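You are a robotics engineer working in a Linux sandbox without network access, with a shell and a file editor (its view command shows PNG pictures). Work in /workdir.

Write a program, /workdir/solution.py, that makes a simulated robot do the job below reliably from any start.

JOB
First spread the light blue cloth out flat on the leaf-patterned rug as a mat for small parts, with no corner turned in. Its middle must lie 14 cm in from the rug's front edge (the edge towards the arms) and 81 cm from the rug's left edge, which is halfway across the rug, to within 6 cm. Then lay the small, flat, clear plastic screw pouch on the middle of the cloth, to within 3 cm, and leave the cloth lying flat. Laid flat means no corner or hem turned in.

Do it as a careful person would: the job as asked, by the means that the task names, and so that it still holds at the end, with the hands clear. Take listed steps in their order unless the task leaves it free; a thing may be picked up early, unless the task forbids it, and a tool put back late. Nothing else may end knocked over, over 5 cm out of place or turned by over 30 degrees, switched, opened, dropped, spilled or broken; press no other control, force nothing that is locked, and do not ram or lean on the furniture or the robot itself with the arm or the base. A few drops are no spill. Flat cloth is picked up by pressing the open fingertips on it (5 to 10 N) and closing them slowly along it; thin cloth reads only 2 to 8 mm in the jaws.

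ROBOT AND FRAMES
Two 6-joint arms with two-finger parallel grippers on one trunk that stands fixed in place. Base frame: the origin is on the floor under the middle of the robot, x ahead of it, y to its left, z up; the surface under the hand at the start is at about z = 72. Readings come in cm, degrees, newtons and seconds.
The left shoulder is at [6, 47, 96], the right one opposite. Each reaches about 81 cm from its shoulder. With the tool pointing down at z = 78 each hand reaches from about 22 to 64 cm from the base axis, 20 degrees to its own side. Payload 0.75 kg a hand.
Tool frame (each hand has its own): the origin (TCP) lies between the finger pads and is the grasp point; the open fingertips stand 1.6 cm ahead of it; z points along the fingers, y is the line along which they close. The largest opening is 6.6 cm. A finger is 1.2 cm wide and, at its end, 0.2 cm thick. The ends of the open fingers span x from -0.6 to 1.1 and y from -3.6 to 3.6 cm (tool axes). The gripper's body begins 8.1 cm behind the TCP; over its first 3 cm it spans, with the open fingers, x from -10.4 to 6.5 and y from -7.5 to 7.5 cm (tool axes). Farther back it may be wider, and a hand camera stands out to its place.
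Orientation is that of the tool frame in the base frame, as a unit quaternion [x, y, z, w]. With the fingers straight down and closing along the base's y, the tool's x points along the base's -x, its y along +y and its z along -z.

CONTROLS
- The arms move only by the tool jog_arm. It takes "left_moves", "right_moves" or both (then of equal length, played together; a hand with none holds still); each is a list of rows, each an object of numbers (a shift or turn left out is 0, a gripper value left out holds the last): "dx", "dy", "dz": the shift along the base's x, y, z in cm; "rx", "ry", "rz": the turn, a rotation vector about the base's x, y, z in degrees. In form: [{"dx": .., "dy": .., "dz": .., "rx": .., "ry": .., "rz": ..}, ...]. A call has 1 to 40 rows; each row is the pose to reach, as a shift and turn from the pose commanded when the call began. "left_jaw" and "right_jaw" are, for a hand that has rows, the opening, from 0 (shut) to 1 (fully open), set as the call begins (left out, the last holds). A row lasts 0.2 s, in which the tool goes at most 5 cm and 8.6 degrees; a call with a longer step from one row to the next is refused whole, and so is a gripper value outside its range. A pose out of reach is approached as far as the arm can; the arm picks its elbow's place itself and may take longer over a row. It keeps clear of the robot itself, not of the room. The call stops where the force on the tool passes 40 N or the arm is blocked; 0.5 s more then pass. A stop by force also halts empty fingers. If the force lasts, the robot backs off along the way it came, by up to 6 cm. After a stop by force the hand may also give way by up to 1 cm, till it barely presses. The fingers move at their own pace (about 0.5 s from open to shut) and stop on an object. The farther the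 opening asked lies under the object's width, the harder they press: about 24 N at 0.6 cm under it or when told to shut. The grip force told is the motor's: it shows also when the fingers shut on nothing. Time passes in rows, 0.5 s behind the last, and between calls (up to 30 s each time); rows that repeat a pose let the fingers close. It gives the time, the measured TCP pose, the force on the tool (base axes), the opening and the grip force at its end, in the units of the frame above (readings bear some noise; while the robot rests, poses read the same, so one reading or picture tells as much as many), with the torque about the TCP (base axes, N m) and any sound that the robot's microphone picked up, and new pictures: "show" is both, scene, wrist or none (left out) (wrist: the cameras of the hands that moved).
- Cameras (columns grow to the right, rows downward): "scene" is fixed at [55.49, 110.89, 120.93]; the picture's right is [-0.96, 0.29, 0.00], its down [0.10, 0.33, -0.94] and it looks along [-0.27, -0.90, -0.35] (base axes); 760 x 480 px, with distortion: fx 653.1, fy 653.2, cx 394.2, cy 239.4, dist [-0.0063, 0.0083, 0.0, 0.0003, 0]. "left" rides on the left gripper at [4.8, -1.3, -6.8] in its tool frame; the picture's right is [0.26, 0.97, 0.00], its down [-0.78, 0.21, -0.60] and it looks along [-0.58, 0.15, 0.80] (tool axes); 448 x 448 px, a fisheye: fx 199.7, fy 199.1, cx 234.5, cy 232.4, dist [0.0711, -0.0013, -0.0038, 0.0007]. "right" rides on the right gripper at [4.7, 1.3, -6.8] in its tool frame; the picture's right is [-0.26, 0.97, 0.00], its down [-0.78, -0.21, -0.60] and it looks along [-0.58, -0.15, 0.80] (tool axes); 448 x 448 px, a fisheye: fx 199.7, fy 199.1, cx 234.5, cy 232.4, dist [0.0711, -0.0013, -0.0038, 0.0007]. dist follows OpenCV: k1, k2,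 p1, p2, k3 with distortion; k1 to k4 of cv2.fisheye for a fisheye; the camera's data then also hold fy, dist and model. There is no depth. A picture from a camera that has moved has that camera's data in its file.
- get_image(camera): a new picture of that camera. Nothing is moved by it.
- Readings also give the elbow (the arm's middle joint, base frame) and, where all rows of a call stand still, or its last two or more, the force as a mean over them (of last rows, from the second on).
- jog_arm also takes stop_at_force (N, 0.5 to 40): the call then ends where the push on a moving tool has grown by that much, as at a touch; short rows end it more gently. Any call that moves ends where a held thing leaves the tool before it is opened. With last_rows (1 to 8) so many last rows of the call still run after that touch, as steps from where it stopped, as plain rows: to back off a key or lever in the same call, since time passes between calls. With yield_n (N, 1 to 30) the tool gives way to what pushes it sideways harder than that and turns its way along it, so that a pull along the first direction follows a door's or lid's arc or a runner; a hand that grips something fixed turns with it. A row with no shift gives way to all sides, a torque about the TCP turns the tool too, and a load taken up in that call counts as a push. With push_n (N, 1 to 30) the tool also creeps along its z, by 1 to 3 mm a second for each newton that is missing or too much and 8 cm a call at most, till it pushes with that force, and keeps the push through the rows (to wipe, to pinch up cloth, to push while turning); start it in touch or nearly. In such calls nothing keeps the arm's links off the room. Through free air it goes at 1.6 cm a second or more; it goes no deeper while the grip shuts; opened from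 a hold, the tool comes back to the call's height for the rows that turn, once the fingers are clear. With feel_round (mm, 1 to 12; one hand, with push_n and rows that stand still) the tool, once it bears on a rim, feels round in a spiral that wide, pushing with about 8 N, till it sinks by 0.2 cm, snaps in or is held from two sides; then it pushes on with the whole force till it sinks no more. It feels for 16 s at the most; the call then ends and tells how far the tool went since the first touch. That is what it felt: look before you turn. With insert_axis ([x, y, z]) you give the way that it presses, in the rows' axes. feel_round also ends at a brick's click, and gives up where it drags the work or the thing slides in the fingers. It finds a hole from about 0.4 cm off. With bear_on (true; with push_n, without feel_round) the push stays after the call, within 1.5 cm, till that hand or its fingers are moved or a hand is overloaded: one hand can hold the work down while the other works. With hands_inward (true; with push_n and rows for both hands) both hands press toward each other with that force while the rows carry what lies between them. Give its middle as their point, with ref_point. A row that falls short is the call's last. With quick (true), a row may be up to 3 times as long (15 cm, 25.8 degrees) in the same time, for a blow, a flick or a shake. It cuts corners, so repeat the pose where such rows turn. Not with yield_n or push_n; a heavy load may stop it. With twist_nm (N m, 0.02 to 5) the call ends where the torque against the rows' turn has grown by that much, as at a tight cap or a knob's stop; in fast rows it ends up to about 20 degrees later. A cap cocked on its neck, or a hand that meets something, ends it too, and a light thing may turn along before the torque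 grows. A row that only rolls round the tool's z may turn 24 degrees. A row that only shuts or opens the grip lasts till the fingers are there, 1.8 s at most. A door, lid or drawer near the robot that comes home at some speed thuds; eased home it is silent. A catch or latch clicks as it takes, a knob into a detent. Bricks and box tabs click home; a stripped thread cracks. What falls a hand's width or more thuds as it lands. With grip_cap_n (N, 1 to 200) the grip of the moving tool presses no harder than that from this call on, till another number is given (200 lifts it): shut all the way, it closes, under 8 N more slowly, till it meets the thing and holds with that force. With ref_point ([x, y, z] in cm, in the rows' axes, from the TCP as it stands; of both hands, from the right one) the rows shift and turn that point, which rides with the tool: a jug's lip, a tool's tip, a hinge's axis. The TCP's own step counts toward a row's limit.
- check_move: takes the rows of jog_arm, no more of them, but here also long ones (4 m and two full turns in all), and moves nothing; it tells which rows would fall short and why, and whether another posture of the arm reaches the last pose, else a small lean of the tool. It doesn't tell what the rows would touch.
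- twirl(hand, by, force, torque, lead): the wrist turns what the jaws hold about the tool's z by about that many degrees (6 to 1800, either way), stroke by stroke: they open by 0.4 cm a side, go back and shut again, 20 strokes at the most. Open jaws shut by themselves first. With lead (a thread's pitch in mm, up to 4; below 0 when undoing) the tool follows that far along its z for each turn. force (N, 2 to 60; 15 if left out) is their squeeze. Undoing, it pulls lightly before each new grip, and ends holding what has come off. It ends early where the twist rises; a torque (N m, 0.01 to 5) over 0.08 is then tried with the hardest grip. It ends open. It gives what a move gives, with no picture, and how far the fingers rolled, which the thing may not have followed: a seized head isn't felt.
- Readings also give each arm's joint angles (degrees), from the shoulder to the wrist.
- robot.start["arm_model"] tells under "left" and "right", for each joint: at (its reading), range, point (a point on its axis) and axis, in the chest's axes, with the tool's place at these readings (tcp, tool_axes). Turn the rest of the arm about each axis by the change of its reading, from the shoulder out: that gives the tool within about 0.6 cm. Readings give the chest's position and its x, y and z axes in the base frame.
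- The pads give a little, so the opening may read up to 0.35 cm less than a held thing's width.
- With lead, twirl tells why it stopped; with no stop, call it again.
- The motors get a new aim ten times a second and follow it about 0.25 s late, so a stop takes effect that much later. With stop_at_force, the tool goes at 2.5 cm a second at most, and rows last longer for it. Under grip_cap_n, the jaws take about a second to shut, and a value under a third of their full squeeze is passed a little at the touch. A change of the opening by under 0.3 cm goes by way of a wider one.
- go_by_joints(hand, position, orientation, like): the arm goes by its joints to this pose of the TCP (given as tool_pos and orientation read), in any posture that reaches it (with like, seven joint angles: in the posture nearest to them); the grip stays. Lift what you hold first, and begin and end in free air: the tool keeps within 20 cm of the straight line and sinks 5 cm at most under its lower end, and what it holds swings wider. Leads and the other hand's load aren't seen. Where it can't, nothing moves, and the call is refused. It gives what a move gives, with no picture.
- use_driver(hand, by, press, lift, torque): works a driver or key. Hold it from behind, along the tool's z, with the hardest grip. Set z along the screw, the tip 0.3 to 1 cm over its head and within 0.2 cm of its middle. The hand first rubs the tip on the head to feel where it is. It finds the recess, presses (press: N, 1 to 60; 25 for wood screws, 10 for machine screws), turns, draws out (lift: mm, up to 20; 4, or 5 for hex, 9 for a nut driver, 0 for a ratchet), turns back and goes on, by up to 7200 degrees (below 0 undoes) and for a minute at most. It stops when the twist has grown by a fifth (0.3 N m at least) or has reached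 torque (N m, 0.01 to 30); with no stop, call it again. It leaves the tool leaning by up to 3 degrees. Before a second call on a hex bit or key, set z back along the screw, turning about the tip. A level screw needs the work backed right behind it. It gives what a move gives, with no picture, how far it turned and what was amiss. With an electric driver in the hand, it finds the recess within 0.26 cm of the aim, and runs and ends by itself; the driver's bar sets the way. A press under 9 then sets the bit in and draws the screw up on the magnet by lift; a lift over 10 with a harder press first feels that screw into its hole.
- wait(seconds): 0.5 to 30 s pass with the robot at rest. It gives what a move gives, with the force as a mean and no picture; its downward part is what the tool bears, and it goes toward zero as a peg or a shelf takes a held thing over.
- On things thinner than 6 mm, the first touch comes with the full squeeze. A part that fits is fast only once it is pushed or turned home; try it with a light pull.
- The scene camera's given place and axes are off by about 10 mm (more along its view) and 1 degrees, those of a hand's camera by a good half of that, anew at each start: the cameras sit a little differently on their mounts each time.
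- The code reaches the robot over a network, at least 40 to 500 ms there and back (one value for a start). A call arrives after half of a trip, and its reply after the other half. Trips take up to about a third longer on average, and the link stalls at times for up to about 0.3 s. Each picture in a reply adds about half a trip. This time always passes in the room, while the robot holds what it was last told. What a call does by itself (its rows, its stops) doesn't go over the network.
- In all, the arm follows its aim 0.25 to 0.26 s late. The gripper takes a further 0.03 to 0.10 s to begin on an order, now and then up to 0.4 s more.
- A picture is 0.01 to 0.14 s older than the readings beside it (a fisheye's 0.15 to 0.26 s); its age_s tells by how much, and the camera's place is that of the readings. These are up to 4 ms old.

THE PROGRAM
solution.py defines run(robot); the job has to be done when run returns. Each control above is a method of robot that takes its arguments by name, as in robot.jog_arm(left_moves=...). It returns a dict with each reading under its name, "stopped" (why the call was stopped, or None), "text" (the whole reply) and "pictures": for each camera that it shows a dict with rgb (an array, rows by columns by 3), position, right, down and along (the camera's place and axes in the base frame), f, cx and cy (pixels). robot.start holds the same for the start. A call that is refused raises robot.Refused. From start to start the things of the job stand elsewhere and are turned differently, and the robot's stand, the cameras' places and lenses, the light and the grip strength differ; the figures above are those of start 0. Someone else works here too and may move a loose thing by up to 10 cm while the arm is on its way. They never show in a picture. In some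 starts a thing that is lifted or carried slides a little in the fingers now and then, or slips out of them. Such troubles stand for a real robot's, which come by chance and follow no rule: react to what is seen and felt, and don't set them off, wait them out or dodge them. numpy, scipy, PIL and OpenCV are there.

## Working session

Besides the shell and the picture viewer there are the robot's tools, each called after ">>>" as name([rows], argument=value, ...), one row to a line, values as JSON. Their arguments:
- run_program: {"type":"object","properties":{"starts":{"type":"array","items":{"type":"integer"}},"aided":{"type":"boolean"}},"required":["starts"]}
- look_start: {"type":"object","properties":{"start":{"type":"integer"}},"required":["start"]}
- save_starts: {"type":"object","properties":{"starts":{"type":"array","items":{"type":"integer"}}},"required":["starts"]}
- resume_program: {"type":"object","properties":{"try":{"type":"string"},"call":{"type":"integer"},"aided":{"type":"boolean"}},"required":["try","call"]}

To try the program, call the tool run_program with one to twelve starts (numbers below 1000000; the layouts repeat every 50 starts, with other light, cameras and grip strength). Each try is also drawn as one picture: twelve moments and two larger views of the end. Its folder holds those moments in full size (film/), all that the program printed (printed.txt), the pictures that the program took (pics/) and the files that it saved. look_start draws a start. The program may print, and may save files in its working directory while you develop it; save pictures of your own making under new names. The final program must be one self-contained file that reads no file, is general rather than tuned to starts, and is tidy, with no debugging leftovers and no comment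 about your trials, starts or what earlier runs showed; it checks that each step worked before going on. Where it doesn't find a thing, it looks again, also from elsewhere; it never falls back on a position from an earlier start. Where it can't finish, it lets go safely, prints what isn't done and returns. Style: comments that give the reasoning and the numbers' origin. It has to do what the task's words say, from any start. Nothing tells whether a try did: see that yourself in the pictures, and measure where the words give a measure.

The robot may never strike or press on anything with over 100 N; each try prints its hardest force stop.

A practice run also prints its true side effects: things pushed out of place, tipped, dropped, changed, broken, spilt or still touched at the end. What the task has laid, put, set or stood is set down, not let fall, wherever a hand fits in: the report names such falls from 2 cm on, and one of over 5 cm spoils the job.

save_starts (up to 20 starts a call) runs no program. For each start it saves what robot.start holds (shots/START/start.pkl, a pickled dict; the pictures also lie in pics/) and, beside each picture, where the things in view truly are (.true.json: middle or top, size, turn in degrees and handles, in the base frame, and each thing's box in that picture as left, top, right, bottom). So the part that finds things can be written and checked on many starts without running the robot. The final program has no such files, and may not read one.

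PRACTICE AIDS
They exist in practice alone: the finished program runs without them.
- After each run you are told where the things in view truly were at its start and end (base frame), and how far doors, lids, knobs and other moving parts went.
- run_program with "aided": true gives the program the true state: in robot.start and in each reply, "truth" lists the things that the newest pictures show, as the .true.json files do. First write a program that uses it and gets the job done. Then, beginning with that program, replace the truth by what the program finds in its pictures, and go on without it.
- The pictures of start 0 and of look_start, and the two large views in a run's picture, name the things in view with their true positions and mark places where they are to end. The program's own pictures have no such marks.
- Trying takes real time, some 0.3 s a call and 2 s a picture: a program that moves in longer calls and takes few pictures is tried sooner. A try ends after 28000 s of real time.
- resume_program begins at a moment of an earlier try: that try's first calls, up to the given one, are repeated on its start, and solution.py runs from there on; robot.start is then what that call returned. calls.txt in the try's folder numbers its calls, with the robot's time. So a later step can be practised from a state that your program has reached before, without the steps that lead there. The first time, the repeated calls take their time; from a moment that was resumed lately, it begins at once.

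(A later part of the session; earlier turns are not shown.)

```bash
cd /workdir && cat src/a_core.py && cat exp/dbg.py && cat exp/res.py
```

```text
import math

import cv2
import numpy as np
from scipy.optimize import least_squares
from scipy.spatial.transform import Rotation

# Heights in cm. The task gives the bench as about 72; the calibration ties the arm to that plane.
BENCH_Z = 72.0
RUG_Z = BENCH_Z + 0.4
TIP_AHEAD = 1.6          # fingertips ahead of the TCP (task)
TIP_MIDDLE = np.array([0.25, 0.0, TIP_AHEAD])    # the ends span x from -0.6 to 1.1 (task)
TIP_HALF_WIDTH = 0.55    # a finger is 1.2 wide, a little less at its very end
FULL_OPENING = 6.6       # largest opening (task)
DOWN = np.diag([-1.0, 1.0, -1.0])
UP = np.array([0.0, 0.0, 1.0])


class Unfinished(Exception):
    """The job cannot be taken further; the text says what is missing."""


def note(*words):
    print(*words)


def turn(rotvec_deg):
    return cv2.Rodrigues(np.radians(np.asarray(rotvec_deg, float)))[0]


def rotvec(matrix):
    return np.degrees(Rotation.from_matrix(matrix).as_rotvec())


def attitude(yaw=0.0, lean=0.0):
    """Tool axes: fingers down, tipped forward by lean about their closing line, then turned by yaw.

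    Both fingertips thus stay at one height, whatever the two angles are.
    """
    return turn([0, 0, yaw]) @ turn([0, -lean, 0]) @ DOWN


def dip(axes):
    """How far the corner of a leaning fingertip lies under its middle."""
    return TIP_HALF_WIDTH * abs(axes[2, 0])


def heading(deg):
    return np.stack([np.cos(np.radians(deg)), np.sin(np.radians(deg))], -1)


def bearing(vector):
    return np.degrees(np.arctan2(vector[..., 1], vector[..., 0]))


def wrap(deg, period=360.0):
    return (deg + period / 2) % period - period / 2


# ---------------------------------------------------------------- the arm's geometry

class Kinematics:
    """The arm's model, and the errors between what the motors read and where the hand is."""

    # Joint zeros (6, degrees), shoulder and elbow sag with reach (2, degrees), shift of the whole
    # arm (3, cm), turn (3, degrees) and shift (3, cm) of the camera on its mount. The spreads
    # follow the task's figures: several degrees in the wrist, about half a cm at the camera.
    SPREAD = np.array([3, 1, 1, 6, 2, 4, 2, 2, 1, 1, 1.5, 0.6, 0.6, 0.6, 0.5, 0.5, 0.5], float)

    def __init__(self, start, side):
        model = start['arm_model'][side]
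        self.used = [j for j, axis in enumerate(model['axis']) if np.any(axis)]
        chest, axes = np.array(start['chest position']), np.array(start['chest axes']).T
        self.at = np.array(model['at'])[self.used]
        self.limits = np.array(model['range'])[self.used]
        self.points = chest + np.array(model['point'])[self.used] @ axes.T
        self.axes = np.array(model['axis'])[self.used] @ axes.T
        self.tcp = chest + axes @ model['tcp']
        self.tool = Rotation.from_matrix(axes @ np.array(model['tool_axes']).T).as_matrix()
        self.shoulder = self.points[1]
        self.errors = np.zeros(len(self.SPREAD))

    def forward(self, joints):
        place, axes = self.tcp, self.tool
        for j in reversed(range(len(joints))):
            spin = turn(self.axes[j] * (joints[j] - self.at[j]))
            place, axes = self.points[j] + spin @ (place - self.points[j]), spin @ axes
        return place, axes

    def true_forward(self, joints, errors=None):
        errors = self.errors if errors is None else errors
        stretch = np.linalg.norm((self.forward(joints)[0] - self.shoulder)[:2]) / 45 - 1
        real = joints + errors[:6]
        real[1:3] += errors[6:8] * stretch
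        place, axes = self.forward(real)
        return place + errors[8:11], axes

    def correction(self, joints, errors=None):
        """Turn and shift that take anything read on the hand to where it truly is."""
        (read, read_axes), (true, true_axes) = self.forward(joints), self.true_forward(joints, errors)
        spin = true_axes @ read_axes.T
        return spin, true - spin @ read

    def solve(self, place, axes, seed):
        """Joint readings at which the hand truly has this pose, and by how much they miss it."""
        def miss(joints):
            got, got_axes = self.true_forward(joints)
            return np.r_[got - place, 0.3 * rotvec(got_axes @ axes.T)]
        low, high = self.limits.T
        fit = least_squares(miss, np.clip(seed, low + 0.5, high - 0.5), bounds=(low, high), xtol=1e-5, max_nfev=30)
        return fit.x, float(np.linalg.norm(fit.fun))


# ---------------------------------------------------------------- pictures

class Sheet:
    """A patch of a level plane seen from above: rows run along x, columns along y."""

    def __init__(self, low, high, z, cell):
        self.low, self.z, self.cell = np.array(low, float), z, cell
        x, y = np.meshgrid(np.arange(low[0], high[0], cell), np.arange(low[1], high[1], cell), indexing='ij')
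        self.points = np.stack([x, y, np.full_like(x, z)], -1)

    def place(self, column_row):
        return self.low + np.asarray(column_row, float)[..., ::-1] * self.cell

    def pixel(self, xy):
        return ((np.asarray(xy, float) - self.low) / self.cell)[..., ::-1]


class View:
    """One picture of the hand's fisheye camera, with the arm's state when it was taken."""

    def __init__(self, picture, joints, opening, arm):
        self.picture, self.joints, self.opening, self.arm = picture, joints, opening, arm
        self.rgb = np.asarray(picture['rgb'])
        self.read_place = np.array(picture['position'], float)
        self.read_axes = np.array([picture['right'], picture['down'], picture['along']], float).T
        self.focal = np.array([picture['f'], picture['fy']])
        self.middle = np.array([picture['cx'], picture['cy']])
        self.update()

    def pose(self, errors):
        spin, shift = self.arm.model.correction(self.joints, errors)
        place = self.read_place + self.read_axes @ errors[14:17]
        return spin @ place + shift, spin @ self.read_axes @ turn(errors[11:14])

    def update(self):
        self.place, self.axes = self.pose(self.arm.model.errors)
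        self.clear = self._clear_pixels()

    def _stretch(self, angle):
        return np.polyval(np.r_[self.picture['dist'][::-1], 1.0], angle * angle)

    def lens(self, local):
        """Pixels of points given in the camera's own axes."""
        side = np.hypot(local[..., 0], local[..., 1])
        angle = np.minimum(np.arctan2(side, local[..., 2]), 1.6)
        scale = angle * self._stretch(angle) / np.maximum(side, 1e-9)
        return self.middle + self.focal * local[..., :2] * scale[..., None]

    def project(self, points):
        return self.lens((np.asarray(points, float) - self.place) @ self.axes)

    def rays(self, pixels):
        """Unit directions, in the camera's own axes, of these pixels."""
        flat = (np.asarray(pixels, float) - self.middle) / self.focal
        radius = np.maximum(np.linalg.norm(flat, axis=-1), 1e-9)
        angle = radius
        for _ in range(10):
            angle = radius / self._stretch(angle)
        return np.concatenate([flat * (np.sin(angle) / radius)[..., None], np.cos(angle)[..., None]], -1)

    def tool_pixels(self, points, errors=None):
        """Pixels of points given in the tool's frame."""
        errors = self.arm.model.errors if errors is None else errors
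        local = (np.asarray(points, float) - self.arm.camera_place) @ self.arm.camera_axes
        return self.lens((local - errors[14:17]) @ turn(errors[11:14]))

    def _clear_pixels(self):
        """Pixels inside the lens's circle that the fingers do not hide."""
        clear = np.zeros(self.rgb.shape[:2], np.uint8)
        cv2.circle(clear, tuple(int(v) for v in self.middle), int(1.18 * self.focal[0]), 1, -1)
        clear[[0, -1]] = clear[:, [0, -1]] = 0
        # A finger is a wedge that widens from its tip; its place is unsure till the mount is known.
        slack = 0.2 if self.arm.calibrated else 0.8
        for sign in (-1, 1):
            for z in np.arange(TIP_AHEAD + slack, -6.5, -0.2):
                back = max(TIP_AHEAD - z, 0)
                wide = TIP_HALF_WIDTH + 0.2 * back + slack
                inner, outer = self.opening / 2 - slack, self.opening / 2 + 0.2 + 0.62 * back + slack
                rim = [(TIP_MIDDLE[0] + x, sign * y, z) for x in (-wide, 0, wide) for y in np.linspace(inner, outer, 4)]
                cv2.fillConvexPoly(clear, cv2.convexHull(self.tool_pixels(rim).astype(np.int32)), 0)
        return clear

    def sample(self, points):
        """Colours at these points of the room (a 2-D array of them), and which are in sight."""
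        pixels = self.project(points).astype(np.float32)
        colours = cv2.remap(self.rgb.astype(np.float32), pixels, None, cv2.INTER_LINEAR)
        return colours, cv2.remap(self.clear, pixels, None, cv2.INTER_NEAREST) > 0


# ---------------------------------------------------------------- moving

class Arm:
    """One arm, moved and read in true base coordinates."""

    def __init__(self, robot, side):
        self.robot, self.side, self.reply = robot, side, robot.start
        self.model = Kinematics(robot.start, side)
        self.calibrated = False
        self.aim = self.read_pose()
        picture, (place, axes) = robot.start['pictures'][side], self.aim
        self.camera_place = (np.array(picture['position']) - place) @ axes
        self.camera_axes = axes.T @ np.array([picture['right'], picture['down'], picture['along']]).T

    def reading(self, name):
        return self.reply[f'{self.side}_{name}']

    def joints(self):
        return np.array(self.reading('joint angles'), float)[self.model.used]

    def opening(self):
        return self.reading('width')

    def read_pose(self):
        return np.array(self.reading('tool_pos'), float), Rotation.from_quat(self.reading('orientation')).as_matrix()

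    def tips(self):
        """True place of the point midway between the fingertips, and the tool's true axes."""
        spin, shift = self.model.correction(self.joints())
        place, axes = self.read_pose()
        return spin @ (place + axes @ TIP_MIDDLE) + shift, spin @ axes

    def look(self):
        picture = self.robot.get_image(camera=self.side)['pictures'][self.side]
        return View(picture, self.joints(), self.opening(), self)

    def reaches(self, tips, axes, margin=1.0):
        """Whether the arm gets there with margin cm to spare, for the model's error and the sag."""
        away = np.asarray(tips, float) - self.model.shoulder
        place = tips + margin * away / np.linalg.norm(away) - axes @ TIP_MIDDLE
        return self.model.solve(place, axes, self.joints())[1] < 0.05

    def farthest(self, askew, lean, z):
        """How far from the shoulder the fingertips get at height z, the hand turned askew to the arm."""
        near, far = 35.0, 85.0
        for _ in range(8):
            out = (near + far) / 2
            tips = np.r_[self.model.shoulder[:2] + [out, 0], z]
            near, far = (out, far) if self.reaches(tips, attitude(askew, lean), 0.8) else (near, out)
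        return near

    def order(self, tips, axes):
        """The pose to command so that the fingertips truly come to this one."""
        joints, _ = self.model.solve(tips - axes @ TIP_MIDDLE, axes, self.joints())
        spin, shift = self.model.correction(joints)
        return spin.T @ (tips - axes @ TIP_MIDDLE - shift), spin.T @ axes

    def play(self, poses, **options):
        """Command these poses, a row each. Returns why the arm stopped early, or None.

        Rows count from the last command, which no reading tells, so it is kept in self.aim.
        """
        if 'jaw' in options:
            options[f'{self.side}_jaw'] = float(np.clip(options.pop('jaw') / FULL_OPENING, 0, 1))
        for first in range(0, len(poses), 40):
            part = poses[first:first + 40]
            rows = [dict(zip(('dx', 'dy', 'dz', 'rx', 'ry', 'rz'),
                             map(float, np.r_[place - self.aim[0], rotvec(axes @ self.aim[1].T)])))
                    for place, axes in part]
            self.reply = self.robot.jog_arm(**{f'{self.side}_moves': rows}, **options)
            if self.reply['stopped']:
                self.aim = self.read_pose()
                return self.reply['stopped']
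            if 'as far as' in self.reply['text']:
                self.regain_aim()
                return 'out of reach'
            self.aim = part[-1]
        return None

    def regain_aim(self):
        """After a row fell short the command is unknown; an absolute one makes it known again."""
        self.aim = self.read_pose()
        try:
            self.reply = self.robot.go_by_joints(
                hand=self.side, position=list(self.reading('tool_pos')),
                orientation=list(self.reading('orientation')), like=list(self.reading('joint angles')))
        except self.robot.Refused:
            pass    # the reading is then the best guess, good to the joints' friction

    def glide(self, goals, step=3.0, rest=1, **options):
        """Command these poses with straight lines between them, step cm a row, then rest rows."""
        poses, (place, axes) = [], self.aim
        for goal, goal_axes in goals:
            swing = rotvec(goal_axes @ axes.T)
            count = max(1, math.ceil(np.linalg.norm(goal - place) / step),
                        math.ceil(np.linalg.norm(swing) / min(8.0, 4 * step)))
            poses += [(place + (goal - place) * k / count, turn(swing * k / count) @ axes)
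                      for k in range(1, count + 1)]
            place, axes = goal, goal_axes
        return self.play(poses + poses[-1:] * rest, **options)

    def follow(self, path, **options):
        """Take the fingertips through these true poses."""
        return self.glide([self.order(np.asarray(tips, float), axes) for tips, axes in path], **options)

    def go(self, tips, axes, **options):
        return self.follow([(tips, axes)], **options)

    def nudge(self, shift, step=0.5, **options):
        return self.glide([(self.aim[0] + shift, self.aim[1])], step=step, **options)

    def sweep(self, path):
        """Take the fingertips through these level shifts and attitudes, with the push they have now."""
        tips, axes = self.tips()
        lag = self.aim[0] - self.order(tips, axes)[0]
        poses = [self.order(np.r_[tips[:2] + shift, self.lowest() + dip(axes)], axes) for shift, axes in path]
        return self.glide([(place + lag, axes) for place, axes in poses], step=0.4)

    def centre(self, xy, within):
        """Work off what the joints' friction has left of the way to this place, at one height."""
        for _ in range(4):
            miss = xy - self.tips()[0][:2]
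            if np.linalg.norm(miss) < within or self.nudge(np.r_[miss, 0]):
                break

    def give(self):
        """cm by which the soft joints give per newton: 0.014 at 21 cm from the shoulder, 0.15 at 69."""
        return (np.linalg.norm((self.aim[0] - self.model.shoulder)[:2]) / 175) ** 2

    def sag(self, xy):
        """How far under its command the hand will hang after a level move to xy.

        While the arm stretches out the shoulder sinks and its friction holds the hand up; else
        that friction, worth some 22 N, has to be overcome by the command.
        """
        now, then = (np.linalg.norm(place - self.model.shoulder[:2]) for place in (self.tips()[0][:2], xy))
        return 0.4 if then > now + 1 else 22 * self.give()

    def press(self, force, surface):
        """Lower the fingertips on to a surface of about this height till they bear that force.

        The push shows as a rise of the force read over the friction read at first, or as a command
        that the hand no longer follows, of which friction explains up to 10 N. Returns whether
        the fingertips have met something at that height.
        """
        friction, fine = self.reading('ft_force')[2], np.clip(4 * self.give(), 0.08, 0.4)
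        held_back, stops = 0.0, 0
        for _ in range(30):
            before = self.lowest()
            step = max(fine, min((before - surface - 0.3) / 2, 0.6))
            stopped = self.nudge(-step * UP)
            held_back = 0 if stopped else max(held_back + step - (before - self.lowest()), 0)
            borne = max(self.reading('ft_force')[2] - friction, held_back / self.give() - 10)
            if self.lowest() < surface + 0.6 and (stopped or borne > force):
                return True
            # A single stop in free air can be friction alone, near full stretch.
            stops += bool(stopped)
            if stops > 1 or borne > 25 or self.lowest() < surface - 1.0:
                break
        return False

    def lowest(self):
        """Height of the fingertips' lowest corner."""
        tips, axes = self.tips()
        return tips[2] - dip(axes)

    def rise(self, height):
        """Lift the fingertips by turning the shoulder alone.

        In a straight rise the light wrist moves before the shoulder has overcome its friction, and
        the fingertips scrape backwards.
        """
        hinge = turn(UP * (self.joints()[0] - self.model.at[0])) @ self.model.axes[1]
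        goal = self.tips()[0][2] + height
        for _ in range(3):
            missing, lever = goal - self.tips()[0][2], self.aim[0] - self.model.shoulder
            if missing < 0.3:
                break
            # Nothing rises till the motor has turned from pushing to pulling with some 8 N.
            missing += max(self.reading('ft_force')[2] + 8, 0) * 1.3 * self.give()
            spin = turn(hinge * math.degrees(missing / np.cross(hinge, lever)[2]))
            self.glide([(self.model.shoulder + spin @ lever, spin @ self.aim[1])], step=0.5)

    def set_jaw(self, opening, rows=2, **options):
        return self.play([self.aim] * rows, jaw=opening, **options)

# ---- development only
import pickle, traceback
LOG = open('log.txt', 'w', buffering=1); SHOTS = []
np.set_printoptions(suppress=True, precision=2, linewidth=200, legacy='1.25')
def note(*a): print(*a, file=LOG)
def dump(): pickle.dump(SHOTS, open('shots.pkl', 'wb'))
_look, _play = Arm.look, Arm.play
TRUTH = {}
def look(self):
    r = self.robot.get_image(camera=self.side); p = r['pictures'][self.side]
    SHOTS.append(dict(picture=p, joints=self.joints(), opening=self.opening(), errors=self.model.errors.copy(), calibrated=self.calibrated, truth=r.get('truth'), side=self.side))
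    out = f'    shot {len(SHOTS) - 1}'
    for t in r.get('truth') or []:
        TRUTH[t['name']] = t
        if t['name'] == 'microfibre cloth':
            c = np.array(t['corners']); out += f" TRUE cloth {t['centre']} top {t['top_z']} sides {np.linalg.norm(c - np.roll(c, 1, 0), axis=1).round(1)} z {c[:, 2]}"
        if t['name'] == 'screw bag': out += f" TRUE bag {t['centre']} yaw {t['yaw']} tilt {t['tilt']}"
    note(out)
    return View(p, self.joints(), self.opening(), self)
def play(self, poses, **o):
    t = {k: round(float(v), 1) for k, v in o.items()}; r = _play(self, poses, **o); p, a = self.tips(); rp, ra = self.read_pose()
    note(f"    t={self.reply['time']:.0f} n={len(poses)} tips={p} low={self.lowest():.2f} lean={np.degrees(np.arccos(min(1,-a[2,2]))):.0f} roll={np.degrees(np.arcsin(a[2,1])):.1f} yaw={bearing(a[:2,1])-90:.0f} lag={rp-self.aim[0]} F={np.array(self.reading('ft_force'))} w={self.opening()} j={self.joints()[3]:.0f}/{self.joints()[4]:.0f} {t or ''} {r or ''}")
    extra = [l for l in self.reply['text'].split('\n') if not l.startswith(('left_', 'right_', 'time', 'chest', 'right joints', 'left joints', 'stop', 'pictures'))]
    if extra: note('    TEXT', extra)
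    return r
Arm.look, Arm.play = look, play
def variant(robot, table):
    for st, v in table.items():
        d = pickle.load(open(f'/workdir/shots/{st}/start.pkl', 'rb'))
        if d['right_tool_pos'] == list(robot.start['right_tool_pos']): note('VARIANT', v); globals().update(v); return v
_run = run
VARIANTS = {}
def run(robot):
    pickle.dump(robot.start, open('start.pkl', 'wb'))
    variant(robot, VARIANTS)
    try: _run(robot)
    except Exception:
        note(traceback.format_exc()); print('CRASH', traceback.format_exc()[-300:])
    finally:
        dump()
        if QUIET and JOBS:
            a = JOBS[0].arm; a.go(np.r_[JOBS[0].shoulder + [30, 0], 88], attitude()); a.go(np.r_[JOBS[0].shoulder + [24, 0], 78], attitude(0, -25))
_lg = Job.let_go
def let_go(self, opening): _lg(self, opening); self.arm.look()
Job.let_go = let_go
QUIET = True; JOBS = []; _init = Job.__init__
def init(self, robot): _init(self, robot); JOBS.append(self)
Job.__init__ = init

ONLY_DRAG = False
_pat = Job.pat_corner
def pat(self, near):
    if ONLY_DRAG: raise Unfinished('x')
    return _pat(self, near)
Job.pat_corner = pat
def restore(robot, d, goal):
    first = pickle.load(open(f'/workdir/runs/{d}/start.pkl', 'rb')); S = pickle.load(open(f'/workdir/runs/{d}/shots.pkl', 'rb'))
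    robot.start = first; job = Job(robot); a = job.arm
    a.model.errors = S[-1]['errors']; a.calibrated = True
    job.edge = find_edge([View(s['picture'], s['joints'], s['opening'], a) for s in S[:9]]); job.goal = np.array(goal)
    a.reply = robot.wait(seconds=0.5); a.regain_aim()
    return job
def corners(job):
    t = TRUTH['microfibre cloth']; c = np.array(t['corners'])
    return ' '.join(f'({job.edge.depth(k[:2]):.1f},{k[1]:.1f},{k[2]-72:.1f})' for k in c) + f" top {t['top_z']-72:.1f} sides {np.linalg.norm(c - np.roll(c, 1, 0), axis=1).round(1)}"
def peel(job, towards, moves):
    """moves: (outward, left, height) from the pinch"""
    a = job.arm; cloth = job.see_cloth(job.goal); note('C before', corners(job))
    corner = cloth.corners[np.argmax(cloth.corners @ heading(towards))]; b = bearing(corner - cloth.middle); p = corner - INSET * heading(b)
    drag = Drag(corner, np.array([p, p]), np.array([b, b]), 0); yaw = job.hand_yaws(drag)[0]; lean = job.lean_for(p + moves[-1][0] * heading(b), yaw) 
    lean = MOST_LEAN if lean is None else lean
    axes = attitude(yaw, lean); note('C pinch', job.pinch(drag, axes), yaw, lean, a.opening()); a.rise(0.8)
    for o, l, h in moves:
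        a.go(np.r_[p + o * heading(b) + l * heading(b + 90), 72.9 + h], axes, step=0.8); a.look(); note('C', (o, l, h), corners(job))
    a.press(RELEASE_PRESS, 72.6)
    for part in (0.4, 0.7, 1): a.set_jaw(part * RELEASE_GAP)
    job.back_off(); job.see_cloth(job.goal); note('C end', corners(job))
```

```bash
cd /workdir && cat src/f_job.py
```

```text
# ---------------------------------------------------------------- planning a pull on the cloth

TRAIL = 12.0             # pulled by a corner, a square swings into line like a trailer this long
MOST_SKEW = 42           # degrees off its diagonal; past 45 a hem is shoved along itself and crumples


class Pull:
    """A pull by one corner: the fingers' places, a cm apart, and the diagonal's bearing at each."""

    def __init__(self, corner, places, diagonals, lever, cost):
        self.corner, self.places, self.diagonals, self.lever, self.cost = corner, places, diagonals, lever, cost

    def middle(self, step):
        """Where the cloth's middle is by then."""
        return self.places[step] - self.lever * heading(self.diagonals[step])


def plan_pull(cloth, corner, inset, target, pouch, allowed, step=None):
    """The pull, inset cm inside this corner, that best brings the cloth's middle to the target.

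    All pulls made of a curve and then a straight line are played through, and their faults are
    weighed in cm of miss. allowed(places, diagonals) tells where the hand may be; step is the
    rug's edge if the cloth has to climb it first.
    """
    skews = np.linspace(-MOST_SKEW, MOST_SKEW, 15)
    first, second, change = (grid.ravel() for grid in np.meshgrid(skews, skews, np.arange(0, 20, 2)))
    lever = np.linalg.norm(corner - cloth.middle) - inset
    diagonals = [np.full(len(first), bearing(corner - cloth.middle))]
    places = [cloth.middle + lever * heading(diagonals[0])]
    middle, way, done, effort, brush, costs = cloth.middle, 0, 0, 0, 0, []
    for _ in range(60):
        skew = np.select([done < change, done == change], [first, second], way - diagonals[-1])
        climbing = np.False_
        if step is not None:
            # A hem that meets the step under 30 degrees may catch and be rolled under. With the
            # diagonal steered square to the step, both leading hems ride up it at 45.
            off = wrap(bearing(step.inward) - diagonals[-1])
            climbing = step.depth(middle) < 0.5 + CLOTH_SIDE / math.sqrt(2) * np.abs(np.sin(np.radians(off)))
            skew = np.where(climbing, np.clip(5 * off, -MOST_SKEW, MOST_SKEW), skew)
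        way, done = diagonals[-1] + skew, done + ~climbing
        places.append(places[-1] + heading(way))
        diagonals.append(diagonals[-1] + np.degrees(np.sin(np.radians(skew)) / TRAIL))
        middle = places[-1] - lever * heading(diagonals[-1])
        effort = effort + 0.01 + 0.05 * np.radians(skew) ** 2 + 100 * ~allowed(places[-1], diagonals[-1])
        if pouch is not None:
            off = np.abs([((pouch.middle - middle) * heading(diagonals[-1] + side)).sum(-1) for side in (-45, 45)])
            room = np.hypot(*np.maximum(off - CLOTH_SIDE / 2, 0)) - POUCH_RADIUS
            brush = np.maximum(brush, 1.0 - room)
        costs.append(np.linalg.norm(middle - target, axis=1) + effort + 1.5 * brush)
    steps, best = np.unravel_index(np.argmin(costs), np.shape(costs))
    return Pull(corner, np.array(places)[:steps + 2, best], np.array(diagonals)[:steps + 2, best], lever, np.min(costs))


# ---------------------------------------------------------------- the job

GOAL_INWARD, GOAL_FROM_END = 14.0, 81.0      # the cloth's middle on the rug (task)
CLOTH_WITHIN, POUCH_WITHIN = 5.0, 2.4        # the task's 6 and 3 cm, less what the pictures may be off
AIM_SHORT = 2.0          # of those 6 cm, spent on keeping the leading corner within the arm's reach
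HAND_FRONT = np.array([-10.5, 0.0, -8.1])    # the gripper's body at its farthest forward (task)
FREE_DEPTH = 22.0        # the mat's own depth into the rug: beyond it things may stand or overhang
MOST_LEAN = 38           # any more and the hand's camera meets the table
PINCH_INSET = 2.4        # from a corner to the pinch, along the diagonal
PINCH_GAP = 2.2          # leaves each fingertip well inside the hem there
SLIDE_INSET = 1.4        # shut fingertips need less room, and flatten more near the corner's tip
LIFT = 1.8               # clears the rug's edge despite the sag; a cloth raised high folds at its sides
BENCH_STRIP = 27.0       # from the bench's front edge to the rug's, as measured in pictures
RIPPLE, FOLD = 0.9, 1.7  # cm missing from a side: past a picture's error, and the smallest flap's


class Job:
    def __init__(self, robot):
        self.robot, self.arm = robot, Arm(robot, 'right')
        self.shoulder = self.arm.model.shoulder[:2]
        self.edge = self.white = self.goal = self.reach = self.cloth = self.pouch = None
        self.holding = False

    # ------------------------------------------------------------ getting about

    def lean_for(self, xy, yaw):
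        """The least lean with which the hand gets there and stays in free room; None if none.

        Near full stretch the joints' friction reads as almost the 40 N that stop the arm, so 5 cm
        of reach are kept in hand for as long as more lean can buy them.
        """
        tips = np.r_[xy, self.edge.height(xy) + 1]
        for lean in np.linspace(0, MOST_LEAN, 9):
            axes = attitude(yaw, lean)
            front = self.edge.depth(tips + axes @ (HAND_FRONT - TIP_MIDDLE))
            if front < FREE_DEPTH and self.arm.reaches(tips, axes, 5 if lean < MOST_LEAN else 0.5):
                return lean
        return None

    def may_go(self, xy, yaw, spare):
        """For many places at once, roughly: whether lean_for finds a lean, also spare cm farther."""
        askew = [0, 20, 35, 50, 70, 90]
        self.reach = self.reach or [self.arm.farthest(angle, MOST_LEAN, RUG_Z + 1) for angle in askew]
        distance = np.linalg.norm(xy - self.shoulder, axis=-1)
        limit = np.interp(np.abs(wrap(yaw - bearing(xy - self.shoulder))), askew, self.reach, right=0)
        # At the most lean the gripper's body stands 2.5 cm ahead of the fingertips.
        return (self.edge.depth(xy) + spare < FREE_DEPTH - 2.6) & (distance > 20) & (distance + spare < limit)

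    def view_from(self, xy, z, yaw=0, lean=0):
        """A picture with the fingertips there, or as near to it as the arm's reach allows."""
        xy, axes = np.array(xy, float), attitude(yaw, lean)
        for _ in range(15):
            if self.arm.reaches(np.r_[xy, z], axes, margin=2):
                break
            xy -= 2 * heading(bearing(xy - self.shoulder))
        self.arm.go(np.r_[xy, z], axes, rest=2, jaw=FULL_OPENING)
        return self.arm.look()

    def view_over(self, xy, height):
        """A picture of what lies round xy, out to about two thirds of the fingertips' height.

        The camera sees freely from 21 degrees behind the tool's axis to the fingertips, 25 ahead
        of it, and xy is brought to the middle of that. Over the rug the hand leans, which keeps it
        within reach and short of what stands there.
        """
        lean = np.clip(1.5 * self.edge.depth(xy), 0, 22)
        stand = xy + (4.5 - 0.023 * height * lean) * self.edge.inward + 1.5 * self.edge.left
        return self.view_from(stand, RUG_Z + height, 0, lean)

    def surface(self, xy):
        on_cloth = self.cloth is not None and self.cloth.inside(xy) > 0
        return self.edge.height(xy) + CLOTH_THICKNESS * on_cloth

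    def hover(self, xy, axes, jaw):
        """Bring the fingertips 3.5 cm over xy; far into the rug from behind, under any overhang."""
        behind = xy - np.clip(self.edge.depth(xy) - 12, 0, None) * self.edge.inward
        path = [(np.r_[behind, self.surface(xy) + 8], axes), (np.r_[xy, self.surface(xy) + 3.5], axes)]
        return self.arm.follow(path, step=2, rest=2, jaw=jaw)

    def touch(self, xy, force):
        """Set the hovering fingertips down at xy. Returns whether they met the surface there."""
        arm, surface = self.arm, self.surface(xy)
        # The sideways lag changes as the arm begins to sink, so it is worked off on the way down.
        for height in (2.0, 0.7):
            arm.nudge(min(surface + height - arm.lowest(), 0) * UP)
            arm.centre(xy, 0.25 if height > 1 else 0.5)
        return arm.press(force, surface)

    def let_go(self, opening):
        """Set what is held down where the hand is, and open slowly with a light push."""
        arm = self.arm
        arm.press(4, self.surface(arm.tips()[0][:2]))
        for part in np.linspace(arm.opening(), min(opening, FULL_OPENING), 4)[1:]:
            arm.set_jaw(part)
        self.holding = False

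    def back_off(self):
        """Off the table, then back and up, clear of whatever stands or overhangs ahead."""
        arm = self.arm
        if arm.lowest() < RUG_Z + 1.5:
            arm.rise(RUG_Z + 2 - arm.lowest())
        tips, axes = arm.tips()
        xy = tips[:2] - np.clip(self.edge.depth(tips) - 8, 0, 8) * self.edge.inward
        arm.go(np.r_[xy, max(tips[2], RUG_Z + 8)], axes, step=1.5, rest=0)

    def withdraw(self):
        """End with the hand empty and well clear of the table."""
        if self.holding:
            self.let_go(self.arm.opening() + 1.5)
        if self.edge is not None:
            self.back_off()
        self.arm.go(np.r_[self.shoulder + [28, 0], BENCH_Z + 24], attitude())

    # ------------------------------------------------------------ survey

    def park_other_arm(self):
        other = Arm(self.robot, 'left')
        other.go(other.model.shoulder + [26, -7, 9], attitude())

    def survey(self):
        """Find the rug, learn the arm's errors from its pattern, and work out the cloth's place."""
        arm, side = self.arm, self.shoulder[1]
        views = []
        for ahead, left in ((39, 15), (32, 0), (46, 0)):
            views.append(self.view_from(self.shoulder + [ahead, left], BENCH_Z + 29))
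            self.edge = find_edge(views)
            if self.edge is not None:
                break
        else:
            raise Unfinished('the rug was not found')
        front = self.edge.place(side, 0)[0]
        for x, y, z, yaw, lean in ((-8, 30, 28, 80, 0), (-4, 32, 12, 0, 15), (8, 12, 9, 0, 32), (-2, 7, 12, -60, 0),
                                   (-6, -25, 26, -80, 0), (-6, -13, 14, 45, 0), (-14, -5, 22, 0, 0), (-12, 10, 7, 0, 0)):
            views.append(self.view_from((front + x, side + y), BENCH_Z + z, yaw, lean))
        tips = [(views[-1], sign, find_tip(views[-1], sign)) for sign in (-1, 1)]
        tips = [tip for tip in tips if tip[2] is not None]
        sheet = Sheet((front + 4, side - 23), (front + 28, side + 57), RUG_Z, 0.15)
        for reach in (10, 1.5):
            pairs = pattern_pairs(views, sheet, reach)
            if len(pairs) < 3:
                raise Unfinished("the rug's pattern could not be matched")
            miss = fit_errors(arm.model, views, pairs, tips)
            arm.calibrated = True
        note('cal', len(tips), len(pairs), miss, arm.model.errors)
        for view in views:
            view.update()
        self.edge = find_edge(views) or self.edge
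        self.white = bench_white(views, self.edge)
        ends = [self.rug_end(views, sign) for sign in (1, -1)]
        note('ends', ends)
        middles = [end - sign * GOAL_FROM_END for end, sign in zip(ends, (1, -1)) if end is not None]
        if not middles:
            raise Unfinished("the rug's side edges were not found")
        along = np.mean(middles) if np.ptp(middles) < 5 else middles[0]
        self.goal = self.edge.place(along, GOAL_INWARD)
        note('goal', self.goal)
        for view in reversed(views):
            self.pouch = self.pouch or find_pouch(view, view.place[:2], 35, BENCH_Z, self.white)
            cloth = find_cloth(view, BENCH_Z + CLOTH_THICKNESS)
            if self.cloth is None or cloth is not None and cloth.whole and not self.cloth.whole:
                self.cloth = cloth

    def rug_end(self, views, sign):
        """Where the rug ends to the left (1) or right (-1), from these views or from new ones."""
        for view in sorted(views, key=lambda view: -sign * view.place[1] - view.place[2])[:2]:
            end = find_rug_end(view, self.edge, sign)
            if end is not None:
                return end
        for yaw in (85, 60):
            xy = self.edge.place(self.shoulder[1] + 30 * sign, -10)
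            end = find_rug_end(self.view_from(xy, BENCH_Z + 26, sign * yaw, 28), self.edge, sign)
            if end is not None:
                return end
        return None

    # ------------------------------------------------------------ the cloth

    def see_cloth(self, guess):
        """The whole cloth, seen from above; it is looked for round the guess, then farther off."""
        for shift in ((0, 0), (0, 0), (3, 0), (-3, 0), (0, 14), (0, -14), (-16, 10), (-16, -14)):
            xy = guess + shift
            view = self.view_over(xy, 20)
            self.pouch = find_pouch(view, xy, 30, self.edge.height(xy), self.white) or self.pouch
            cloth = find_cloth(view, self.edge.height(xy) + CLOTH_THICKNESS)
            if cloth is not None and cloth.whole:
                note('SEEN', cloth.middle, round(cloth.area), round(cloth.shortfall, 1), cloth.bare)
                self.cloth = cloth
                return cloth
            if cloth is not None:
                guess = cloth.middle
        raise Unfinished('the cloth was not found')

    def choose_pull(self, corners, target, pinching):
        """The best pull by one of these corners, with the hand's yaws and leans; None if none helps."""
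        cloth, outward, choices = self.cloth, bearing(target - self.shoulder), []
        pouch = self.pouch if self.pouch is not None and cloth.inside(self.pouch.middle) < 0 else None
        for corner in corners:
            # Pinching fingers close across the diagonal and turn with it; up to 10 degrees of that
            # are given up for reach. Sliding ones just face away from the shoulder.
            diagonal = bearing(corner - cloth.middle)
            off = wrap(diagonal - outward, 180)
            twist = outward + off - np.clip(off, -10, 10) - diagonal

            def yaw(diagonals, twist=twist):
                return diagonals + twist if pinching else np.full_like(diagonals, outward)

            # After a pinch, the corner's tip beyond it has to be within reach too.
            inset, spare = (PINCH_INSET, 1.6) if pinching else (SLIDE_INSET, 0)
            pull = plan_pull(cloth, corner, inset, target, pouch,
                             lambda places, diagonals: self.may_go(places, yaw(diagonals), spare),
                             self.edge if pinching else None)
            choices.append((pull, yaw(pull.diagonals)))
        for pull, yaws in sorted(choices, key=lambda choice: choice[0].cost):
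            gain = np.linalg.norm(cloth.middle - target) - np.linalg.norm(pull.middle(-1) - target)
            if gain > 1 and pull.cost < 100:
                leans = [self.lean_for(xy, yaw) for xy, yaw in zip(pull.places[::-3], yaws[::-3])][::-1]
                note('pull', pinching, pull.corner, round(pull.cost, 1), len(pull.places), pull.places[-1], pull.diagonals[[0, -1]], yaws[[0, -1]], leans)
                if None not in leans:
                    return pull, yaws, leans
        return None

    def pinch(self, pull, axes):
        """Pinch up the pull's corner. Returns False, with the jaws still open, if it has moved."""
        arm, cloth, xy = self.arm, self.cloth, pull.places[0]
        self.hover(xy, axes, PINCH_GAP)
        close = find_cloth(arm.look(), self.surface(xy), near=xy)
        near = [] if close is None else close.outline[np.linalg.norm(close.outline - pull.corner, axis=1) < 4]
        if not len(near):
            return False
        shift = near[np.argmax(near @ heading(pull.diagonals[0]))] - pull.corner
        note('corner shift', shift)
        if np.linalg.norm(shift) > 1.2 or not self.touch(xy + shift, 5):
            return False
        if not cloth.still_there(arm.look(), xy, self.surface(xy)):
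            return False
        for part in (0.6, 0.3, 0, 0):
            arm.set_jaw(part * PINCH_GAP)
        self.holding = True
        return True

    def holds_cloth(self):
        """Whether there is blue right at the raised fingertips; the cloth is too thin to feel."""
        view = self.arm.look()
        spots = view.tool_pixels([TIP_MIDDLE + [x, y, 0.3] for x in (1.0, 1.4) for y in (-0.4, 0, 0.4)])
        blue = blueness(view.rgb[tuple(spots.round().astype(int).T[::-1])].astype(float))
        note('holds', blue)
        return np.mean(blue > CLOTH_BLUE) > 0.6

    def drag_cloth(self, target):
        """Draw the cloth on to the rug by one raised corner, so that the rest stays spread.

        Returns where its middle should be now, and where the corner was let go (None if untouched).
        """
        arm, cloth = self.arm, self.cloth
        choice = self.choose_pull([max(cloth.corners, key=(target - cloth.middle).dot)], target, pinching=True)
        if choice is None:
            raise Unfinished('the cloth cannot be drawn towards its place')
        # One lean for the whole way, as a change would bend the pinched corner.
        pull, yaws, lean = *choice[:2], max(choice[2])
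        if not self.pinch(pull, attitude(yaws[0], lean)):
            self.back_off()
            return self.cloth.middle, None
        # The corner sinks less than half as fast as it advances, which lays the cloth down taut.
        last, low = len(pull.places) - 1, RUG_Z + CLOTH_THICKNESS + dip(attitude(0, lean))
        path = [(np.r_[xy, low + min(LIFT, 1.2 + 0.4 * k, 0.9 + 0.4 * (last - k))], attitude(yaw, lean))
                for k, (xy, yaw) in enumerate(zip(pull.places, yaws))]
        arm.rise(0.8)
        done = 0
        for mark in [*range(6, last - 3, 7), last]:
            stopped = arm.follow(path[mark:done:-2][::-1], step=0.8)
            if not self.holds_cloth():
                note('lost the cloth')
                self.holding = False
                break
            done = mark
            if stopped:
                break
        if self.holding:
            # Opening a cm wider than the pinch began spreads its fold again.
            self.let_go(PINCH_GAP + 1)
        self.back_off()
        return pull.middle(done), pull.places[done] if done else None

    def slide(self, places, yaw, leans, force):
        """Press the shut fingertips on the cloth and draw them through these places.

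        They grip it better than the rug does, so it follows, and lies taut behind them. The lean
        goes from the first of leans to the last: one too large for a near place would straighten
        the wrist, and the arm could not follow sideways.
        """
        leans = np.linspace(leans[0], leans[-1], len(places))
        self.hover(places[0], attitude(yaw, leans[0]), 0)
        if self.touch(places[0], force):
            self.arm.sweep([(xy - places[0], attitude(yaw, lean)) for xy, lean in zip(places, leans)][:0:-2][::-1])
        self.back_off()

    def square_up(self, target):
        """Slide the cloth's rear corner straight back, as far as the bench allows.

        That turns the opposite corner towards the rug, and leaves it room to turn the rest of the
        way. Returns whether there was need and room for it.
        """
        cloth, edge = self.cloth, self.edge
        corner = min(cloth.corners, key=(target - cloth.middle).dot)
        diagonal = bearing(corner - cloth.middle)
        start = corner - SLIDE_INSET * heading(diagonal)
        length = min(edge.depth(start) + BENCH_STRIP - SLIDE_INSET - 0.5, 7)
        if length < 3 or not 15 < abs(wrap(diagonal - bearing(-edge.inward))) < 55:
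            return False
        note('square', start, length, diagonal)
        # Leaning back keeps the gripper's body off the robot's own stand.
        self.slide(start - np.outer(np.linspace(0, length, 7), edge.inward), 0, [-15], 4)
        return True

    def slide_cloth(self, corners, target):
        """Slide the cloth towards the target. Returns where its middle should be, None if no way."""
        choice = self.choose_pull(corners, target, pinching=False)
        if choice is None:
            return None
        # On a long way the joints' friction takes up to 5 N off the push.
        pull, yaws, leans = choice
        self.slide(pull.places, yaws[0], leans, 8)
        return pull.middle(-1)

    def pat_corner(self, near):
        """Stroke down the low tent that a pinch leaves in its corner."""
        cloth = self.cloth
        corner = cloth.corners[np.argmin(np.linalg.norm(cloth.corners - near, axis=1))]
        places = corner - np.outer([SLIDE_INSET, SLIDE_INSET - 0.7], heading(bearing(corner - cloth.middle)))
        yaw = bearing(corner - self.shoulder)
        lean = self.lean_for(places[0], yaw)
        note('pat', places[0], lean)
        if lean is not None:
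            self.slide(places, yaw, [lean], 3)

    def smooth_cloth(self):
        """Slide the cloth away from its worst corner; returns where its middle should be.

        That draws ripples out, and a flap that lies under it stays put on the rug and unrolls;
        8 cm are twice the depth of the flap that the rug's edge can make.
        """
        cloth = self.cloth
        for worst in np.argsort(-cloth.bare):
            corner = cloth.corners[worst - 2]
            middle = self.slide_cloth([corner], cloth.middle + 8 * heading(bearing(corner - cloth.middle)))
            if middle is not None:
                return middle
        raise Unfinished('the cloth cannot be smoothed')

    def spread_cloth(self):
        """Look at the cloth and mend what is amiss, till it lies flat in its place."""
        target = self.goal - AIM_SHORT * self.edge.inward
        guess, pinched, smoothed = self.goal if self.cloth is None else self.cloth.middle, None, 0
        for looks in range(14):
            cloth = self.see_cloth(guess)
            guess, miss = cloth.middle, np.linalg.norm(cloth.middle - self.goal)
            if self.edge.depth(cloth.middle) < CLOTH_SIDE / 4:      # leading hems have yet to climb the rug
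                if looks > 1 or not self.square_up(target):
                    guess, pinched = self.drag_cloth(target)
            elif pinched is not None:
                self.pat_corner(pinched)
                pinched = None
            elif cloth.shortfall > (RIPPLE if smoothed < 2 else FOLD):
                if smoothed == 5:
                    raise Unfinished('a corner or hem of the cloth stays turned in')
                guess, smoothed = self.smooth_cloth(), smoothed + 1
            else:
                guess = self.slide_cloth(cloth.corners, target) if miss > 2 * AIM_SHORT else None
                if guess is None and miss < CLOTH_WITHIN:
                    return
                if guess is None:
                    break
        raise Unfinished('the cloth does not lie flat in its place')

    # ------------------------------------------------------------ the pouch

    def see_pouch(self, guess):
        """The pouch, seen from above; it is looked for at the guess, then all over bench and rug."""
        places = [] if guess is None else [(guess, 14), (guess - 6 * self.edge.inward, 20)]
        places += [(self.edge.place(self.shoulder[1] + left, inward), 22) for left, inward in
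                   ((0, -16), (-18, -16), (18, -16), (-18, -4), (0, 6), (18, 6), (36, -14))]
        for xy, height in places:
            pouch = find_pouch(self.view_over(xy, height), xy, 30, self.surface(xy), self.white)
            if pouch is not None:
                note('pouch', vars(pouch))
                self.pouch = pouch
                return pouch
        raise Unfinished('the pouch was not found')

    def pouch_at_fingers(self, z):
        """The pouch if it is near the fingers, which hide some of it, at height z; else None."""
        pouch = find_pouch(self.arm.look(), self.arm.tips()[0][:2], 10, z, self.white, misfit=2.5)
        note('close', pouch and vars(pouch))
        return pouch

    def holds_pouch(self):
        return POUCH_WIDTH - 1.5 < self.arm.opening() < 2 * POUCH_RADIUS - 1

    def grasp_pouch(self, lean_wanted):
        """Take the pouch across its width. Returns the hand's yaw and lean, None if it has not."""
        arm, pouch = self.arm, self.pouch
        outward, surface = bearing(pouch.middle - self.shoulder), self.surface(pouch.middle)
        # If its width lies along the arm, the hand may not reach that way round and takes its length.
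        for yaw in (outward + wrap(pouch.yaw - outward, 180), outward + wrap(pouch.yaw - outward, 90)):
            lean = self.lean_for(pouch.middle, yaw)
            if lean is not None:
                break
        else:
            raise Unfinished('the pouch is out of reach')
        # Leaning now as it will have to over the cloth, the hand keeps the pouch level; but the
        # wrist, some 25 cm up the hand, has to stay 19 cm from the shoulder to clear the trunk.
        room = (np.linalg.norm(pouch.middle - self.shoulder) - 19) / 25
        lean = max(lean, min(lean_wanted, math.degrees(math.asin(np.clip(room, 0, 1)))))
        self.hover(pouch.middle, attitude(yaw, lean), FULL_OPENING)
        close = self.pouch_at_fingers(surface)
        if close is None or np.linalg.norm(close.middle - pouch.middle) > 1.5 or abs(wrap(close.yaw - pouch.yaw, 90)) > 8:
            return None
        if not self.touch(close.middle, 3):
            return None
        close = self.pouch_at_fingers(surface)
        if close is None or np.linalg.norm(close.middle - arm.tips()[0][:2]) > 1.5:
            return None
        arm.set_jaw(0, rows=6, grip_cap_n=12)       # ample for its few grams, and gentle on the film
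        arm.rise(1.3)
        self.holding = self.holds_pouch()
        return (yaw, lean) if self.holding else None

    def carry_pouch(self, target, held, wanted):
        """Carry the pouch low over the table, turning from one yaw and lean to the other, and lay it.

        Returns where it should lie now, also if it has slipped out on the way.
        """
        arm, start = self.arm, self.arm.tips()[0][:2]
        count = max(2, math.ceil(np.linalg.norm(target - start) / 9))
        for part in np.arange(1, count + 1) / count:
            yaw, lean = np.add(held, min(1, 1.5 * part) * np.subtract(wanted, held))
            xy, tilt = start + part * (target - start), POUCH_LENGTH / 2 * math.sin(math.radians(abs(lean - held[1])))
            stopped = arm.go(np.r_[xy, RUG_Z + 1.7 + tilt + arm.sag(xy)], attitude(yaw, lean), step=1.2)
            self.holding = self.holds_pouch()
            if stopped or not self.holding:
                break
        else:
            # It may have slid in the fingers: it is the pouch that has to come to the target.
            close = self.pouch_at_fingers(arm.lowest())
            arm.centre(target if close is None else target - (close.middle - arm.tips()[0][:2]), 0.6)
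        if self.holding:
            self.let_go(arm.opening() + 1.2)
        return arm.tips()[0][:2]

    def lay_pouch(self):
        """Lay the pouch on the cloth's middle. Returns whether that took a grasp."""
        guess = None if self.pouch is None else self.pouch.middle
        for tries in range(8):
            pouch, target = self.see_pouch(guess), self.cloth.middle
            if np.linalg.norm(pouch.middle - target) < POUCH_WITHIN:
                return tries > 0
            yaw = bearing(target - self.shoulder)
            lean = self.lean_for(target, yaw)
            if lean is None:
                raise Unfinished("the cloth's middle is out of reach")
            held = self.grasp_pouch(lean)
            guess = pouch.middle if held is None else self.carry_pouch(target, held, (yaw, lean))
            self.back_off()
        raise Unfinished('the pouch does not lie on the middle of the cloth')


def run(robot):
    job = Job(robot)
    left = 'the cloth is not spread in its place and the pouch not laid on it'
    try:
        job.park_other_arm()
        job.survey()
        # Laying the pouch may disturb the cloth, so both are checked again till neither needs a touch.
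        for _ in range(3):
            job.spread_cloth()
            left = 'the pouch may not lie on the middle of a flat cloth'
            if not job.lay_pouch():
                break
        else:
            raise Unfinished('cloth and pouch do not stay in their places')
        print('Done: the cloth lies flat on the rug, with the pouch on its middle.')
    except (Unfinished, robot.Refused) as why:
        print(f'Not done: {left} ({why}).')
    finally:
        job.withdraw()
```

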